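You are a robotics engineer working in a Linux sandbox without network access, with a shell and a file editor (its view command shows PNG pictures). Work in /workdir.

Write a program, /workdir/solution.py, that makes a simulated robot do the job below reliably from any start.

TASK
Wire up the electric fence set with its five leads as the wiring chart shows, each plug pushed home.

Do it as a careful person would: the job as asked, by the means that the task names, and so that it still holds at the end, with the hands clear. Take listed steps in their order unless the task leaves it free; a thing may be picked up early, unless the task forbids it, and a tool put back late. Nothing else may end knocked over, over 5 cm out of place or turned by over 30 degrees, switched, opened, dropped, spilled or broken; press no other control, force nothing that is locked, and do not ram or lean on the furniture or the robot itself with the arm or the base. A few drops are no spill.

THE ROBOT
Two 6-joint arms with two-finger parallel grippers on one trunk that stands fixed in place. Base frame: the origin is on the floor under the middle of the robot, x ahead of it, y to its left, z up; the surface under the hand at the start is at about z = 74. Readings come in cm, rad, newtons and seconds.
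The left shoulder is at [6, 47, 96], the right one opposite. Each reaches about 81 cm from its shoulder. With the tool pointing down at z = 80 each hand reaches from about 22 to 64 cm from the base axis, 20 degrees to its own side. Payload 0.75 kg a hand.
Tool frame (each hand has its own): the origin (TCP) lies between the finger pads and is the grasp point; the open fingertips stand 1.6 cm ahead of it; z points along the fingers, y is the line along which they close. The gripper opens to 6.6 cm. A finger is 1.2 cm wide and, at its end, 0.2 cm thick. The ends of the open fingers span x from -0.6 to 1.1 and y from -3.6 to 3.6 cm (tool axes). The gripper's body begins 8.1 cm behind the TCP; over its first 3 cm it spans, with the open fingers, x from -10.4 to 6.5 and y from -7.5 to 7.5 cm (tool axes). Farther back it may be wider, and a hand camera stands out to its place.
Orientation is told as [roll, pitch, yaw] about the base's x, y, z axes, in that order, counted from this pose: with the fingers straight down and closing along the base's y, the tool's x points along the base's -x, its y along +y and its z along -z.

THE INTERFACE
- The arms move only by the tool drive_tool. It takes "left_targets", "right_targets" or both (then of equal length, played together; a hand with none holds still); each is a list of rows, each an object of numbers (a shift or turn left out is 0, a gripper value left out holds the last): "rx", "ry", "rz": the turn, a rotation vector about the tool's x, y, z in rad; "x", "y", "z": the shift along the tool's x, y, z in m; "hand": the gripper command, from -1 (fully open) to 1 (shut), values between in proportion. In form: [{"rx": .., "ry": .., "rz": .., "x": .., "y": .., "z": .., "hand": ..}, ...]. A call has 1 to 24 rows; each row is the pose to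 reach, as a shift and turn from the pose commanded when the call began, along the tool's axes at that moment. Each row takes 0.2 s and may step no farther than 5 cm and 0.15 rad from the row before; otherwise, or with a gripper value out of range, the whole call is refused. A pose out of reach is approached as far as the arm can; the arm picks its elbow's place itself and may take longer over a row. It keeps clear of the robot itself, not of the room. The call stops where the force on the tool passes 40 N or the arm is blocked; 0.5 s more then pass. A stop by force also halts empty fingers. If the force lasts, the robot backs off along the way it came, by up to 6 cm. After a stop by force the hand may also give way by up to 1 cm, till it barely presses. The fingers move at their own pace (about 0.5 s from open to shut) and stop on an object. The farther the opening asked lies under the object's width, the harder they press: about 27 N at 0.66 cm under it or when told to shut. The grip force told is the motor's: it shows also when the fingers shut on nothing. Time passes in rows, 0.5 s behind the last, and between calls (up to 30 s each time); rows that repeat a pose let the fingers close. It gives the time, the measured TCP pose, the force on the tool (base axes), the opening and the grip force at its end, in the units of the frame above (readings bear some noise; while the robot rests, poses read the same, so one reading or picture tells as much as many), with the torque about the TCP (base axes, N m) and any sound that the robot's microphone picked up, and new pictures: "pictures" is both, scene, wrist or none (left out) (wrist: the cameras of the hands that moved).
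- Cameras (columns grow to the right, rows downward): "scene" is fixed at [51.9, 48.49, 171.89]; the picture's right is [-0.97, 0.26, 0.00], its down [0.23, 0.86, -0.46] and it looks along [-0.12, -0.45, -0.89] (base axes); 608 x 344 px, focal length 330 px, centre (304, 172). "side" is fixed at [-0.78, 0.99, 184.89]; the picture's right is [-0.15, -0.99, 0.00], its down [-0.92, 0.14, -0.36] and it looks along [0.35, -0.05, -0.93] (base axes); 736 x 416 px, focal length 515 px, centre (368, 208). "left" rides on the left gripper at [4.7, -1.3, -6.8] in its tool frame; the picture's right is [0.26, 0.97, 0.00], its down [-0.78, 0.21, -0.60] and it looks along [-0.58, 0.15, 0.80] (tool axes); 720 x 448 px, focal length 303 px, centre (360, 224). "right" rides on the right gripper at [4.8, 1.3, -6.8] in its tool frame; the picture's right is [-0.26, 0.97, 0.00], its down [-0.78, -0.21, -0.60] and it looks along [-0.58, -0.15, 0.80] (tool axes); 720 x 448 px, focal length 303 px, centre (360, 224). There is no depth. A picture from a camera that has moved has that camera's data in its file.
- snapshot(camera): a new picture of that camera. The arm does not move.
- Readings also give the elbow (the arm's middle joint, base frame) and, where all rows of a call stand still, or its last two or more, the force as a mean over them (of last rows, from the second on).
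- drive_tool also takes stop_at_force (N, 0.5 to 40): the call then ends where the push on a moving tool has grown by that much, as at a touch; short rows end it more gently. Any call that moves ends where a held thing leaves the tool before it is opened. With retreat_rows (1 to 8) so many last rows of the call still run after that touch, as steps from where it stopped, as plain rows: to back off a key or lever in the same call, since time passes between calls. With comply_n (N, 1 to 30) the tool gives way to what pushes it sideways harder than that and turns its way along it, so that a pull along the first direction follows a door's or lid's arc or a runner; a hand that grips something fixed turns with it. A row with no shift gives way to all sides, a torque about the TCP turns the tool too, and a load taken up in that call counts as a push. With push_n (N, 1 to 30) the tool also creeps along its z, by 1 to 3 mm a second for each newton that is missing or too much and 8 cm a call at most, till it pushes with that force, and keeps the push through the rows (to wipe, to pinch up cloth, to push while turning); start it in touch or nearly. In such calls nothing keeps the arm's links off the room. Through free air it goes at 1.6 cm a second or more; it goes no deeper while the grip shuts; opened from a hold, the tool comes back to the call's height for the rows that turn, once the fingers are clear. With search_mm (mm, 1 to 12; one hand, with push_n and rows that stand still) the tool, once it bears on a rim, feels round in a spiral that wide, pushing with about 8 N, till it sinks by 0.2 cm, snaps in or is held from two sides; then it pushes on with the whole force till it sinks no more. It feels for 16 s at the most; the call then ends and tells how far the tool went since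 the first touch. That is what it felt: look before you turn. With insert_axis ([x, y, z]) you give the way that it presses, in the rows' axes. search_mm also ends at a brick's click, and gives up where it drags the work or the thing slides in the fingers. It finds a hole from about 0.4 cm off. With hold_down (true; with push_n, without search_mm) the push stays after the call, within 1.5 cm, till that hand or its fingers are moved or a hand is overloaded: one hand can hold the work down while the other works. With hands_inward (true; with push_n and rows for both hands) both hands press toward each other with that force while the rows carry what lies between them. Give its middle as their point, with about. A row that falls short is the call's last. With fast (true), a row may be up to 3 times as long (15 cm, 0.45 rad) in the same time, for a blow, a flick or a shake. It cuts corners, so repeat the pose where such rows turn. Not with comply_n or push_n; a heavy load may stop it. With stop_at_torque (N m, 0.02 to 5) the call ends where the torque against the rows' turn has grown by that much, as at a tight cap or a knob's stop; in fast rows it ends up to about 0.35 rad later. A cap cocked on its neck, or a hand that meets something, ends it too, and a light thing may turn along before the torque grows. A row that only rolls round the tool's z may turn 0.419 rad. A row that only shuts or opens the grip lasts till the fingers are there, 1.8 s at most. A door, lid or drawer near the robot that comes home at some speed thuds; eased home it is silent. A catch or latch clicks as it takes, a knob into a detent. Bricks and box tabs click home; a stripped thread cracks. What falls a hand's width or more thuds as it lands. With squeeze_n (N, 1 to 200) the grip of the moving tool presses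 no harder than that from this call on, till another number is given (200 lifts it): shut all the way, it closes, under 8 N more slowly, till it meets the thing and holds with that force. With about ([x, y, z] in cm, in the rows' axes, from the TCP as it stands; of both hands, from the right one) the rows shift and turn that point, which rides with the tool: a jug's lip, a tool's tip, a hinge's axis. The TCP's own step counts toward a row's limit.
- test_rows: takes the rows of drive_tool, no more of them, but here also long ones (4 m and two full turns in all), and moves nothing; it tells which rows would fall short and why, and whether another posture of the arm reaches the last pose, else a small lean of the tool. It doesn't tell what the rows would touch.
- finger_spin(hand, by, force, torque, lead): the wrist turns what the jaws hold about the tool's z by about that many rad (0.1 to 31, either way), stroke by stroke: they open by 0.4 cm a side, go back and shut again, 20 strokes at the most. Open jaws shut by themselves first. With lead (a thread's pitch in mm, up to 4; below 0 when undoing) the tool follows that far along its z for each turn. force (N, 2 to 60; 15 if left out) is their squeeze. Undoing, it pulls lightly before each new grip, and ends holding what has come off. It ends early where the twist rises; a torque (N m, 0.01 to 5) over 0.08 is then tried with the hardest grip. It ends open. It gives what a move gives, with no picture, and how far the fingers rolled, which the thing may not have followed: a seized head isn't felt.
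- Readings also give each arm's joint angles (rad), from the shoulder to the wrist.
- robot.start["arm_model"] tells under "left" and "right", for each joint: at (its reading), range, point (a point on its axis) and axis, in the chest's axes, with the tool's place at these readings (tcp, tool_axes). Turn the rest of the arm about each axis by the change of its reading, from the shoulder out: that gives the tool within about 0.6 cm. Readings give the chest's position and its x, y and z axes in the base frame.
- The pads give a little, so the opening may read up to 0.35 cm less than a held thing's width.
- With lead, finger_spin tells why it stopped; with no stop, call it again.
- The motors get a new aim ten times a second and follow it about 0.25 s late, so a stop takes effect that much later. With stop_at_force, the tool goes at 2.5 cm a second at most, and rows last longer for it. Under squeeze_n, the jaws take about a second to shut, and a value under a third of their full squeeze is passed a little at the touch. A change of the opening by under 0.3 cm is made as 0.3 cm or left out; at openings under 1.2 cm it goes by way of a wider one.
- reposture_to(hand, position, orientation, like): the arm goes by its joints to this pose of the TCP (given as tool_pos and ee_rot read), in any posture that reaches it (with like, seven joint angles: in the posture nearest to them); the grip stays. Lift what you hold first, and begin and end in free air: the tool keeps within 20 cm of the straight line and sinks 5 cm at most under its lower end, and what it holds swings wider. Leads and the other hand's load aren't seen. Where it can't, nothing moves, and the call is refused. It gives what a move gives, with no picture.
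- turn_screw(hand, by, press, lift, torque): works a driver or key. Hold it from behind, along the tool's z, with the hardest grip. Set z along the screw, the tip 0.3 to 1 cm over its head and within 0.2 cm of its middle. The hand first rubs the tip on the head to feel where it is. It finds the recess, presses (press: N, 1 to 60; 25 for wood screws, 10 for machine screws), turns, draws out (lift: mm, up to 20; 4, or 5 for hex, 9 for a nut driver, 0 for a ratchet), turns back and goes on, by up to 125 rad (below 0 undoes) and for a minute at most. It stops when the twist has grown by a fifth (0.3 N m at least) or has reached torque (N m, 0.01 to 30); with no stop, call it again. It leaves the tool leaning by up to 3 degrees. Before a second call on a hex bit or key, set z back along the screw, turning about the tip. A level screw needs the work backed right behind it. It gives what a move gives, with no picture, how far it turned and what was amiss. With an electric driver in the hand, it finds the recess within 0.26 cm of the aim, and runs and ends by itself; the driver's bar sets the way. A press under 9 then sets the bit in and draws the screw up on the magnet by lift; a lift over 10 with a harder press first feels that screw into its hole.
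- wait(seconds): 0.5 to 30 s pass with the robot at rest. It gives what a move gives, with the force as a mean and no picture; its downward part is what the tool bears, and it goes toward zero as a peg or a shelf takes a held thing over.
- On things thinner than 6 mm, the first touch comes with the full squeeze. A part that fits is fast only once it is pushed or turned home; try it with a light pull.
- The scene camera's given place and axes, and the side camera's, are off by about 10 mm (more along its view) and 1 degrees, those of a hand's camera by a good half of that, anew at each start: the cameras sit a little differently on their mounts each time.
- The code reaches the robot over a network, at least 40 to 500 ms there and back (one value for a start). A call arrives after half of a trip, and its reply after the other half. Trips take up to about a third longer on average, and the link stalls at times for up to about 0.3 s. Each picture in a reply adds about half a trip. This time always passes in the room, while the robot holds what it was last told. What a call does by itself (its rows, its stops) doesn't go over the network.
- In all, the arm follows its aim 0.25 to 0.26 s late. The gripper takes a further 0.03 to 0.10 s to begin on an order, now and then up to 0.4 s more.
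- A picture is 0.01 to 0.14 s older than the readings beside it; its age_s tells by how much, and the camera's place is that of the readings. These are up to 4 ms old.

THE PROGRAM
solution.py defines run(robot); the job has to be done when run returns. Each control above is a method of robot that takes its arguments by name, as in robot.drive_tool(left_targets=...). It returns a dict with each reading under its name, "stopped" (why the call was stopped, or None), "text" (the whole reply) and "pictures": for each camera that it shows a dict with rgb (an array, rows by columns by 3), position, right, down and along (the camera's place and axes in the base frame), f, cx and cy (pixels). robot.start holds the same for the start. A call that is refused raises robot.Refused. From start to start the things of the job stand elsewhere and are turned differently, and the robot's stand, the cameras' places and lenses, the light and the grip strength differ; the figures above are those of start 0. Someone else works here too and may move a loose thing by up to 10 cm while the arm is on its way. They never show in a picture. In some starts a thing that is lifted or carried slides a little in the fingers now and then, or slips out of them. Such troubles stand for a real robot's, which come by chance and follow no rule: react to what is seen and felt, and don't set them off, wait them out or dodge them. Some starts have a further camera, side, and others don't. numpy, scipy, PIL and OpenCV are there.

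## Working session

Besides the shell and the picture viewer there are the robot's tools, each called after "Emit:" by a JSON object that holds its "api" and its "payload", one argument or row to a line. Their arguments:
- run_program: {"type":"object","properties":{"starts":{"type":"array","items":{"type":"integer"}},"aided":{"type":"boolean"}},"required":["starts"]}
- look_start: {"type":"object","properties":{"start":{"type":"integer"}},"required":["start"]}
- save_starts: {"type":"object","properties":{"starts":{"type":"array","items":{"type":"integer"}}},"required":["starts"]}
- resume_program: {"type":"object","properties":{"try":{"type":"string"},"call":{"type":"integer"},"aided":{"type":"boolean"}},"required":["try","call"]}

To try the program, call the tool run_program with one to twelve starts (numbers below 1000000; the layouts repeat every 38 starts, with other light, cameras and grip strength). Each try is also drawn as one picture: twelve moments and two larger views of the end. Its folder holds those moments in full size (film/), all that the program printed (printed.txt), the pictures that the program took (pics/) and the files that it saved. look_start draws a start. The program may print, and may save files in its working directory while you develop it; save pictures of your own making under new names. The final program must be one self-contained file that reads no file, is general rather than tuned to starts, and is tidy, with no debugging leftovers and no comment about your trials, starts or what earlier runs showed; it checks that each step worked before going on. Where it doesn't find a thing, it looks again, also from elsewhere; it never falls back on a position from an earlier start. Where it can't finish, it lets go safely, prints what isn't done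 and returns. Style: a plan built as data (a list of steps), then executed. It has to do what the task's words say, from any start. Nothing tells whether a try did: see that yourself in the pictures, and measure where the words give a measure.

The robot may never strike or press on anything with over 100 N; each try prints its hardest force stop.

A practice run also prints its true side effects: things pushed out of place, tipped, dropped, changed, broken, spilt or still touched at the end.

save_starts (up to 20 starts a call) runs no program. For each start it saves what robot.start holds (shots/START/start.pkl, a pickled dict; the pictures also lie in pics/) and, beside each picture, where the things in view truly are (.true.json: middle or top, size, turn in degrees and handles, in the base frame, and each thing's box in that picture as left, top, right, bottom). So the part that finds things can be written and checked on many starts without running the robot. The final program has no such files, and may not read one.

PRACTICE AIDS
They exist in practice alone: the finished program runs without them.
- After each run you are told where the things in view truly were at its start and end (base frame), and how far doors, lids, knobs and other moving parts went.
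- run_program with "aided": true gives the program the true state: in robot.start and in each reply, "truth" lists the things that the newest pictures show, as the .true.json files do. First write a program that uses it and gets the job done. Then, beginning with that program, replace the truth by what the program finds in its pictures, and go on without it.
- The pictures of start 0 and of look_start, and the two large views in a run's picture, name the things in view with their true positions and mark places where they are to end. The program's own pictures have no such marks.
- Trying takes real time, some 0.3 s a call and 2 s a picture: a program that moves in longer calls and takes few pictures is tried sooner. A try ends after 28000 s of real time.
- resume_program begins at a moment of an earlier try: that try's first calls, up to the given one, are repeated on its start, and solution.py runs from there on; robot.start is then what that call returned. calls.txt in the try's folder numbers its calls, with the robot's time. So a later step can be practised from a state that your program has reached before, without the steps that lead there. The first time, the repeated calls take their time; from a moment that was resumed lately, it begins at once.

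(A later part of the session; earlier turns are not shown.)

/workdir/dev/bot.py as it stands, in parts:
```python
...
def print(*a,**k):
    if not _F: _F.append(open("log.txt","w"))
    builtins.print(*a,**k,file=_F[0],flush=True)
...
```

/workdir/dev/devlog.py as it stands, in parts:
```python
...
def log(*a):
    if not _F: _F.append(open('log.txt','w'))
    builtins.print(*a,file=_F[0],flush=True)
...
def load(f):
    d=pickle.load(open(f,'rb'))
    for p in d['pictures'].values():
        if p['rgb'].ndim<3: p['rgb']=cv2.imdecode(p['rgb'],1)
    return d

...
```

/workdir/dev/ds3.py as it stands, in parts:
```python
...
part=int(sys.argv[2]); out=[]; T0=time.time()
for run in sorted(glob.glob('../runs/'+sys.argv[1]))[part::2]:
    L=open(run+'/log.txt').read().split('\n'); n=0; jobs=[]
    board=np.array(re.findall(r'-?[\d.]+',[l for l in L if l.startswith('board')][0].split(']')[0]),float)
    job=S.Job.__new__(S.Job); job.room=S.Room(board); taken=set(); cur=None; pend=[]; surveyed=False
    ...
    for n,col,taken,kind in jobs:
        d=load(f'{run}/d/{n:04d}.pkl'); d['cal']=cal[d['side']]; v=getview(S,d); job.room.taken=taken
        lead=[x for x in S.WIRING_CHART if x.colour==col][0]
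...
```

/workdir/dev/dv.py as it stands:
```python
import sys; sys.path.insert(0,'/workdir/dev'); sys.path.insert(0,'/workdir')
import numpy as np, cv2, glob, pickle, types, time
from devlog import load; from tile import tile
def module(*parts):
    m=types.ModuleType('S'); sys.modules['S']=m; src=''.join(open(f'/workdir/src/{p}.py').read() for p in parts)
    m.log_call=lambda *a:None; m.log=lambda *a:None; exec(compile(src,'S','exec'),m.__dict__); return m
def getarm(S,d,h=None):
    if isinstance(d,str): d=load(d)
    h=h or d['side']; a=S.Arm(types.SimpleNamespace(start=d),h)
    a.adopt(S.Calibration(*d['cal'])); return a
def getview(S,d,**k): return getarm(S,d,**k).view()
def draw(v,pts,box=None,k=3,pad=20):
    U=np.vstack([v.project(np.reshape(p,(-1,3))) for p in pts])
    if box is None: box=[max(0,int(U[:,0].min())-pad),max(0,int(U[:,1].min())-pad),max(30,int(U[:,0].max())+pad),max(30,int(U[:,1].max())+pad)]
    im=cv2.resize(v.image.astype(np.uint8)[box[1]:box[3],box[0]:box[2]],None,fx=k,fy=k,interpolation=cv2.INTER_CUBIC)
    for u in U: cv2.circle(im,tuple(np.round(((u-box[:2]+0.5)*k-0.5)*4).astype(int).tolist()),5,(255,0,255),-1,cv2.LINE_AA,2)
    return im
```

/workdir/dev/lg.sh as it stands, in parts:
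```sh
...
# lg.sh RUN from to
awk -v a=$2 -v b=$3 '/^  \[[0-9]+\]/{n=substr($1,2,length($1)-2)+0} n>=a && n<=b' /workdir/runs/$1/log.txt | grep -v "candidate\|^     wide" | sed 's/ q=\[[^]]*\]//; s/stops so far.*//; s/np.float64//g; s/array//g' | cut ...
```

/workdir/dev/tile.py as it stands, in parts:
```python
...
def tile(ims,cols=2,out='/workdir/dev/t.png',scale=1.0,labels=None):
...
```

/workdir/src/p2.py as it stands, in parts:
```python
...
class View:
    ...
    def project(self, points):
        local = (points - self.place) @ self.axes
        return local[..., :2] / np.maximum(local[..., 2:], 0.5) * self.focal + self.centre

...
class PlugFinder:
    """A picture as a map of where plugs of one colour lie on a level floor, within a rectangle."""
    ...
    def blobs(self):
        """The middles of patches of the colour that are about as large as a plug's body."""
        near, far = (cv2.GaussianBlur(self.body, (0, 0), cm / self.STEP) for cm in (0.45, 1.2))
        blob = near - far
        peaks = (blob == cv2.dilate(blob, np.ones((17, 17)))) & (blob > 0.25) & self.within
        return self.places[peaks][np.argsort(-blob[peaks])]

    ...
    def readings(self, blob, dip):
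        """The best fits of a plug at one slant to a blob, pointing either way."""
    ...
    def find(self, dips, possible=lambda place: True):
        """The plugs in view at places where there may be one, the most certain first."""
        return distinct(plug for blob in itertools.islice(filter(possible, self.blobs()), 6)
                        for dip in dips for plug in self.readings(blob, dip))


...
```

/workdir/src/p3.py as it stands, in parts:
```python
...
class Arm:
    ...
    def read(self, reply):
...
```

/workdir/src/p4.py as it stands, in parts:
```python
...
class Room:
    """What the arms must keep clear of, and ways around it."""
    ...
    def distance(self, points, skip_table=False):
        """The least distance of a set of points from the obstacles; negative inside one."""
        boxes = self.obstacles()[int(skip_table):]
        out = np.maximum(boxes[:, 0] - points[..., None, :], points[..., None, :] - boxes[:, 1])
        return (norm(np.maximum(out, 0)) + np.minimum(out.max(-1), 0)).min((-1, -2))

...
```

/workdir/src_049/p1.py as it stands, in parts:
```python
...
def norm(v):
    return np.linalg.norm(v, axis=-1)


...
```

View /workdir/dev/t.png

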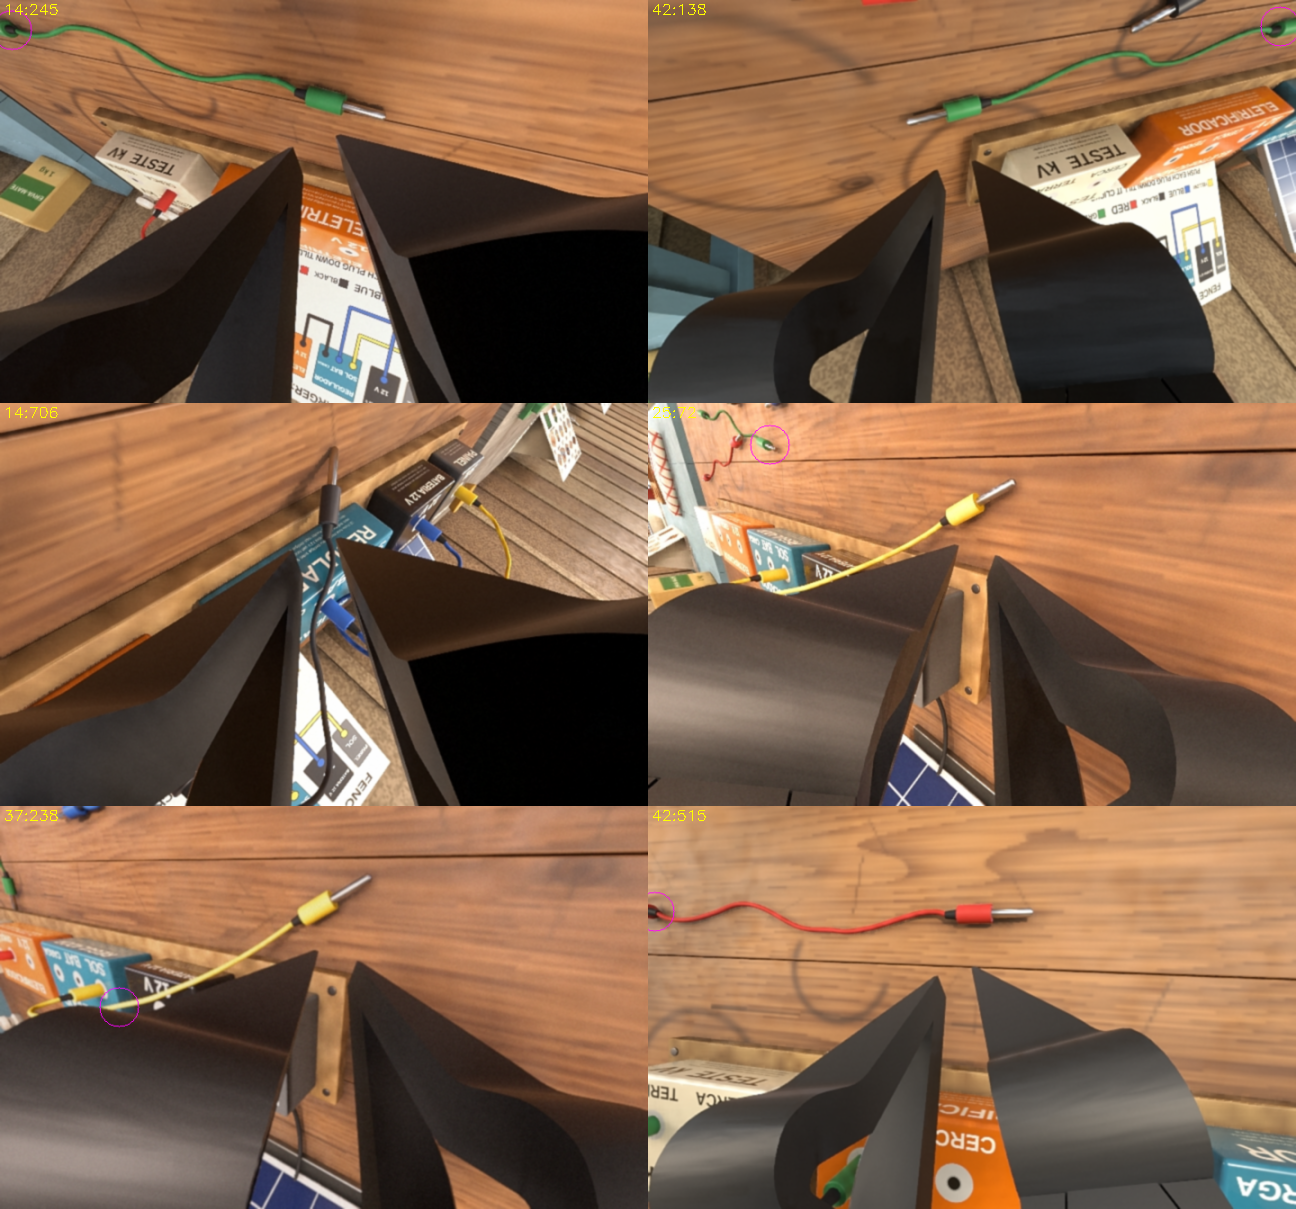

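```bash
cd /workdir/dev && cat > q1.py <<'EOF'
from dv import *
import re
S=module('p1','p2','p3','p4','p5'); norm=S.norm
np.set_printoptions(precision=2,suppress=True)
for r,n in (('14',706),('37',611),('33',497)):
    run=f'../runs/049_start{r}'; L=open(run+'/log.txt').read().split('\n')
    board=np.array(re.findall(r'-?[\d.]+',[l for l in L if l.startswith('board')][0].split(']')[0]),float)
    room=S.Room(board); v=getview(S,f'{run}/d/{n:04d}.pkl')
    for hi in (-2.5,7):
        f=S.PlugFinder(v,'black',room.low[:2]-(33,30),room.high[:2]+(hi,30),74.)
        print(r,hi,[(b[:2].round(1).tolist(),round(float(room.distance(np.linspace(b,v.place,60),skip_table=True)),1)) for b in f.blobs()])
        print('   ',[(p.middle,p.axis,round(p.merit,2)) for p in f.find(S.DIPS)])
EOF
python q1.py | sed 's/array//g; s/np.float64//g'
```

```text
14 -2.5 [([45.4, 6.1], -0.5)]
    [(([45.64,  5.91, 74.66]), ([-0.99, -0.13, -0.05]), (0.47))]
14 7 [([52.5, -19.0], -3.7), ([50.1, 7.2], -3.5), ([56.9, 45.1], -2.4), ([55.4, 42.0], -2.6), ([45.4, 6.0], -0.5), ([56.9, 10.2], -2.9), ([52.6, 36.0], -2.6), ([48.5, 6.2], -2.2), ([49.4, 29.2], -2.5), ([48.5, 1.9], -2.2), ([53.4, 8.8], -3.7), ([53.4, 20.1], -3.7), ([48.6, 4.2], -2.3), ([56.6, -21.6], -3.1)]
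    [(([49.4 ,  7.22, 74.63]), ([-1.  , -0.05, -0.01]), (0.33))]
37 -2.5 [([42.3, 2.4], 3.0), ([40.3, 53.8], 8.9)]
    [(([41.22,  2.71, 74.69]), ([-0.91,  0.42,  0.04]), (0.5))]
37 7 [([48.9, 2.1], -2.1), ([52.8, -17.1], -3.6), ([42.6, 2.2], 2.8), ([56.0, 42.7], -2.3), ([51.8, 34.7], -1.9), ([40.3, 53.9], 8.9), ([48.8, 3.9], -2.0), ([54.6, 4.2], -3.5), ([56.4, 2.7], -3.1), ([55.3, 22.7], -3.3), ([53.0, 3.6], -3.6), ([51.0, 2.6], -3.6), ([56.6, 4.8], -3.1), ([48.7, 9.8], -1.8), ([50.9, 21.8], -3.7), ([57.2, 23.3], -2.9), ([49.4, 29.4], -2.0), ([57.6, -17.2], -2.9), ([55.3, 54.3], 0.7), ([56.9, 31.7], -2.9)]
    [(([50.76, 32.99, 75.49]), ([0.39, 0.85, 0.36]), (0.2))]
33 -2.5 [([45.0, -6.1], 5.3), ([50.2, -24.2], 0.0)]
    [(([44.79, -7.02, 75.23]), ([-0.78, -0.56,  0.28]), (0.59))]
33 7 [([45.0, -6.1], 5.3), ([61.8, -22.6], -2.3), ([58.1, 46.7], -1.6), ([53.6, 6.5], -1.8), ([56.7, 23.8], -3.6), ([57.3, 25.7], -3.6), ([61.4, 53.5], -1.2), ([56.1, 40.4], -1.4), ([59.2, 51.4], -1.4), ([50.2, -24.2], 0.0), ([56.3, -22.0], -3.6), ([53.4, -26.7], -1.7), ([60.7, 38.4], -2.6)]
    [(([44.79, -7.02, 75.23]), ([-0.78, -0.56,  0.28]), (0.59)), (([54.07, 16.53, 76.75]), ([ 0.03,  0.58, -0.82]), (0.3)), (([54.14, 32.31, 76.67]), ([-0.19, -0.81, -0.55]), (0.22))]
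```

```bash
cd /workdir/dev && sed -i "s|for run in sorted(glob.glob('../runs/'+sys.argv\[1\]))\[part::2\]:|for run in sorted(r for g in sys.argv[1].split() for r in glob.glob('../runs/'+g))[part::2]:|" ds3.py && sed -i 's/^export OMP/rm -f ds0.pkl ds1.pkl; export OMP/' ev3.sh && ./ev3.sh '037_* 049_*' black 2>&1 | tail -7; export PATCH='
def likeness(colours, seen, colour):
    hue, saturation, value = np.moveaxis(cv2.cvtColor(colours / 255, cv2.COLOR_RGB2HSV), -1, 0)
    wood = np.float32(seen & (hue > 12) & (hue < 48) & (saturation > 0.15))
    tint, light = (cv2.blur(part * wood, (61, 61)) / (cv2.blur(wood, (61, 61)) + 1e-3) + 1e-3 for part in (saturation, value))
    grey = np.clip((0.8 - saturation / tint) / 0.25, 0, 1)
    black = grey * np.clip((0.7 - value / light) / 0.12, 0, 1)
    return black, grey, black
'; ./ev3.sh '037_* 049_*' black 2>&1 | tail -7
```

```text
196.23762440681458
210.6284830570221
survey ok 129 weak 2 pct [0.69 0.83 0.92] miss 2 rev [0.49, 0.46, 0.33, 0.3, 0.46] false [0.36, 0.36, 0.41, 0.42, 0.44, 0.46]
far ok 80 weak 0 pct [0.63 0.8  0.92] miss 0 rev [] false [0.34, 0.34, 0.35, 0.4]
side ok 65 weak 0 pct [0.57 0.76 0.82] miss 6 rev [] false [0.35, 0.5, 0.5]
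near ok 85 weak 0 pct [0.71 0.86 0.98] miss 0 rev [] false []
[('15', 629), ('15', 640), ('15', 646), ('14', 706), ('37', 611), ('4', 711)]
188.41795945167542
192.2201406955719
survey ok 129 weak 2 pct [0.68 0.85 0.89] miss 1 rev [0.48, 0.42, 0.31, 0.38] false [0.36, 0.36, 0.37, 0.38, 0.38, 0.47]
far ok 79 weak 1 pct [0.65 0.78 0.89] miss 1 rev [] false [0.31, 0.31, 0.32, 0.33, 0.35, 0.39]
side ok 66 weak 0 pct [0.62 0.75 0.82] miss 4 rev [0.5, 0.37] false [0.41, 0.5]
near ok 85 weak 0 pct [0.69 0.85 0.98] miss 0 rev [] false []
[('15', 638), ('15', 640), ('14', 706), ('37', 611), ('4', 711)]
```

```bash
cd /workdir/dev && cat > q2.py <<'EOF'
from dv import *
import re
S=module('p1','p2','p3','p4','p5'); norm=S.norm
np.set_printoptions(precision=2,suppress=True); ims=[];lab=[]
for r,n in (('049_start14',706),('049_start37',611),('037_start15',629),('037_start15',640),('037_start15',646),('037_start4',711)):
    run=f'../runs/{r}'; L=open(run+'/log.txt').read().split('\n')
    board=np.array(re.findall(r'-?[\d.]+',[l for l in L if l.startswith('board')][0].split(']')[0]),float)
    d=load(f'{run}/d/{n:04d}.pkl'); room=S.Room(board); v=getview(S,d)
    T=[t for t in d['truth'] if t['name']=='black jack plug' and t['centre'][2]<79]; ce=np.array(T[0]['centre']); print(r,n,ce,T[0]['tilt'])
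    f=S.PlugFinder(v,'black',room.low[:2]-(33,30),room.high[:2]+(7,30),74.)
    px=v.project(ce).astype(int); 
    B=[b for b in f.blobs() if norm(v.project(b)-px)<45]
    S.log=lambda *a:print(*a)
    for b in B:
        print(' blob',b)
        for dip in S.DIPS: list(f.readings(b,dip))
    x0,y0=np.clip(px-70,0,[580,308]); ims.append(cv2.resize(v.image[y0:y0+140,x0:x0+140].astype(np.uint8),(350,350),interpolation=cv2.INTER_CUBIC)); lab.append(f'{r}:{n}')
    i,j=((ce[:2]-f.places[0,0,:2])/f.STEP).astype(int); m=np.dstack([f.body,f.grey,f.seen*0.4])[i-56:i+56,j-56:j+56]
    ims.append(cv2.resize((m*255).astype(np.uint8),(350,350))); lab.append('')
tile(ims,4,labels=lab,scale=1)
EOF
python q2.py | sed 's/array//g; s/np.float64//g' | cut -c1-110
```

```text
049_start14 706 [43.3  4.  76.1] 54
 blob [50.13  7.25 74.69]
     candidate [49.4   7.22 74.63] [-1.   -0.05 -0.01] dip -0.00 colour 1.18 support 0.28
     candidate [49.4   7.09 74.13] [-1.   -0.02  0.09] dip -0.00 colour 0.00 support 0.37
     candidate [50.18  7.2  74.8 ] [ 0.82  0.57 -0.02] dip -0.00 colour 1.01 support 0.13
     candidate [48.83  7.06 74.19] [ 0.93  0.36 -0.08] dip -0.00 colour 0.00 support 0.46
     candidate [48.22  5.83 75.42] [-0.89 -0.36  0.28] dip -0.30 colour 1.46 support 0.19
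     candidate [48.22  5.83 75.42] [-0.89 -0.36  0.28] dip -0.30 colour 1.46 support 0.19
     candidate [49.58  6.03 75.3 ] [0.97 0.17 0.19] dip -0.30 colour 1.11 support 0.14
     candidate [48.62  6.84 74.8 ] [ 0.96 -0.02  0.27] dip -0.30 colour 0.76 support 0.31
     candidate [47.7   5.48 75.58] [ 0.32  0.87 -0.38] dip 0.45 colour 1.32 support 0.20
     candidate [47.68  6.02 74.79] [ 0.44  0.75 -0.49] dip 0.45 colour 0.00 support 0.36
     candidate [44.68  2.14 77.41] [-0.49  0.29 -0.83] dip 0.90 colour 0.70 support -0.07
     candidate [43.52 -0.31 79.16] [-0.34  0.67 -0.66] dip 0.90 colour 0.00 support 0.37
     candidate [45.12  2.71 76.81] [ 0.2   0.55 -0.81] dip 0.90 colour 0.75 support -0.04
     candidate [44.53  2.94 76.51] [ 0.51  0.74 -0.44] dip 0.90 colour 0.00 support 0.35
 blob [45.38  6.   74.69]
     candidate [46.11  6.34 74.6 ] [0.83 0.56 0.04] dip -0.00 colour 0.64 support 0.26
     candidate [46.1   6.23 74.51] [ 0.87  0.47 -0.11] dip -0.00 colour 0.00 support 0.52
     candidate [45.71  5.83 75.01] [-0.97 -0.24 -0.05] dip -0.00 colour 0.00 support 0.34
     candidate [45.83  5.61 74.92] [-0.99 -0.14 -0.04] dip -0.00 colour 0.00 support 0.49
     candidate [44.39  4.81 75.42] [-0.63 -0.7   0.34] dip -0.30 colour 0.00 support 0.17
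     candidate [44.35  4.43 75.45] [-0.66 -0.66  0.37] dip -0.30 colour 0.00 support 0.48
     candidate [44.15  4.43 75.77] [ 0.44  0.77 -0.46] dip 0.45 colour 0.00 support 0.45
     candidate [44.15  4.43 75.77] [ 0.44  0.77 -0.46] dip 0.45 colour 0.00 support 0.45
     candidate [43.9   3.24 76.58] [-0.63  0.56 -0.54] dip 0.45 colour 0.00 support 0.46
     candidate [43.85  3.17 76.61] [-0.63  0.54 -0.55] dip 0.45 colour 0.00 support 0.50
 blob [48.51  6.25 74.69]
     candidate [48.68  6.07 74.7 ] [ 0.97 -0.24  0.09] dip -0.00 colour 0.83 support 0.21
     candidate [47.64  6.6  74.34] [ 0.95 -0.11  0.3 ] dip -0.00 colour 0.00 support 0.34
     candidate [48.41  6.24 74.9 ] [-0.03  1.    0.01] dip -0.00 colour 0.00 support 0.14
     candidate [48.6   6.52 75.2 ] [-0.03  0.99 -0.11] dip -0.00 colour 0.00 support 0.28
     candidate [47.59  4.54 75.78] [-0.34 -0.9   0.27] dip -0.30 colour 1.21 support 0.19
     candidate [47.79  3.54 75.4 ] [-0.53 -0.8   0.28] dip -0.30 colour 0.00 support 0.49
     candidate [47.98  5.6  75.32] [ 0.96 -0.03  0.29] dip -0.30 colour 0.73 support 0.07
     candidate [47.91  6.22 75.15] [ 0.97 -0.    0.26] dip -0.30 colour 0.00 support 0.31
     candidate [46.3   4.7  75.92] [ 0.08  0.87 -0.48] dip 0.45 colour 1.21 support 0.28
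     candidate [45.49  4.91 75.68] [ 0.22  0.82 -0.53] dip 0.45 colour 0.00 support 0.39
     candidate [44.16  1.71 77.59] [ 0.2   0.56 -0.8 ] dip 0.90 colour 0.62 support -0.04
     candidate [43.42  1.11 76.93] [ 0.63  0.65 -0.44] dip 0.90 colour 0.00 support 0.38
     candidate [44.05  1.57 77.76] [-0.68  0.11 -0.72] dip 0.90 colour 0.00 support -0.10
     candidate [43.63  2.95 76.72] [-0.21  0.72 -0.67] dip 0.90 colour 0.00 support 0.35
049_start37 611 [39.8  2.8 74.9] 78
 blob [42.55  2.19 74.69]
     candidate [42.52  2.11 74.66] [-0.81  0.59 -0.03] dip -0.00 colour 0.00 support 0.19
     candidate [41.21  2.46 74.27] [-0.8   0.59 -0.07] dip -0.00 colour 0.00 support 0.50
     candidate [42.25  2.3  74.68] [ 0.98 -0.17 -0.06] dip -0.00 colour 0.00 support 0.31
     candidate [41.34  2.78 74.37] [ 0.96 -0.26 -0.04] dip -0.00 colour 0.00 support 0.46
     candidate [41.87  2.09 74.81] [ 0.51 -0.83  0.23] dip -0.30 colour 0.66 support 0.23
     candidate [40.75  1.92 74.72] [ 0.39 -0.87  0.31] dip -0.30 colour 0.00 support 0.42
     candidate [41.48  1.31 75.22] [-0.9  -0.31  0.29] dip -0.30 colour 0.69 support 0.22
     candidate [40.85  2.01 74.67] [-0.92 -0.15  0.36] dip -0.30 colour 0.00 support 0.47
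     candidate [41.32  1.27 75.35] [ 0.56  0.71 -0.44] dip 0.45 colour 0.00 support -0.23
     candidate [41.33  1.95 76.1 ] [ 0.59  0.62 -0.51] dip 0.45 colour 0.00 support 0.51
037_start15 629 [22.6  7.4 74.7] 90
037_start15 640 [22.6  7.4 74.7] 90
 blob [22.62  6.16 74.69]
     candidate [22.62  6.23 74.5 ] [-0.2   0.98  0.01] dip -0.00 colour 1.07 support 0.55
     candidate [23.09  6.22 74.61] [-0.2   0.98  0.01] dip -0.00 colour 0.00 support 0.57
     candidate [22.71  5.12 74.34] [ 0.18 -0.98 -0.04] dip -0.00 colour 0.80 support 0.34
     candidate [22.92  6.1  74.56] [ 0.09 -1.    0.01] dip -0.00 colour 0.00 support 0.43
     candidate [22.73  6.31 74.67] [-0.08  0.98  0.17] dip -0.30 colour 1.09 support 0.51
     candidate [23.8   6.69 75.76] [-0.02  0.97  0.25] dip -0.30 colour 0.00 support 0.61
     candidate [23.89  7.32 76.44] [-0.49  0.71 -0.5 ] dip 0.45 colour 0.87 support 0.43
     candidate [24.22  6.98 76.56] [-0.44  0.78 -0.45] dip 0.45 colour 0.00 support 0.55
     candidate [23.57  6.02 75.81] [-0.3  -0.85 -0.43] dip 0.45 colour 0.85 support 0.30
     candidate [23.77  6.79 75.76] [-0.25 -0.77 -0.58] dip 0.45 colour 0.00 support 0.53
     candidate [24.68  7.84 77.58] [-0.6   0.2  -0.77] dip 0.90 colour 0.97 support 0.45
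     candidate [24.16 10.08 77.2 ] [-0.55 -0.05 -0.83] dip 0.90 colour 0.00 support 0.58
037_start15 646 [22.6  7.4 74.7] 90
037_start4 711 [ 34.9 -15.   74.7] 82
 blob [ 35.43 -15.02  74.69]
     candidate [ 35.74 -14.94  74.2 ] [-0.89  0.46  0.  ] dip -0.00 colour 1.61 support 0.59
     candidate [ 35.74 -14.94  74.2 ] [-0.89  0.46  0.  ] dip -0.00 colour 1.61 support 0.59
     candidate [ 35.6  -14.98  74.39] [-0.86  0.5  -0.09] dip -0.30 colour 1.58 support 0.64
     candidate [ 35.6  -14.98  74.39] [-0.86  0.5  -0.09] dip -0.30 colour 1.58 support 0.64
     candidate [ 36.03 -15.26  74.48] [ 0.87 -0.16 -0.47] dip 0.45 colour 0.00 support 0.35
     candidate [ 35.37 -15.34  74.73] [ 0.82 -0.03 -0.58] dip 0.45 colour 0.00 support 0.51
     candidate [ 35.54 -15.12  74.66] [-0.81  0.55 -0.2 ] dip 0.45 colour 1.60 support 0.61
     candidate [ 35.54 -15.12  74.66] [-0.81  0.55 -0.2 ] dip 0.45 colour 1.60 support 0.61
     candidate [ 35.05 -15.35  75.6 ] [-0.31  0.57 -0.76] dip 0.90 colour 1.36 support 0.43
     candidate [ 33.71 -16.2   77.53] [ 0.21  0.39 -0.9 ] dip 0.90 colour 0.00 support 0.55
```

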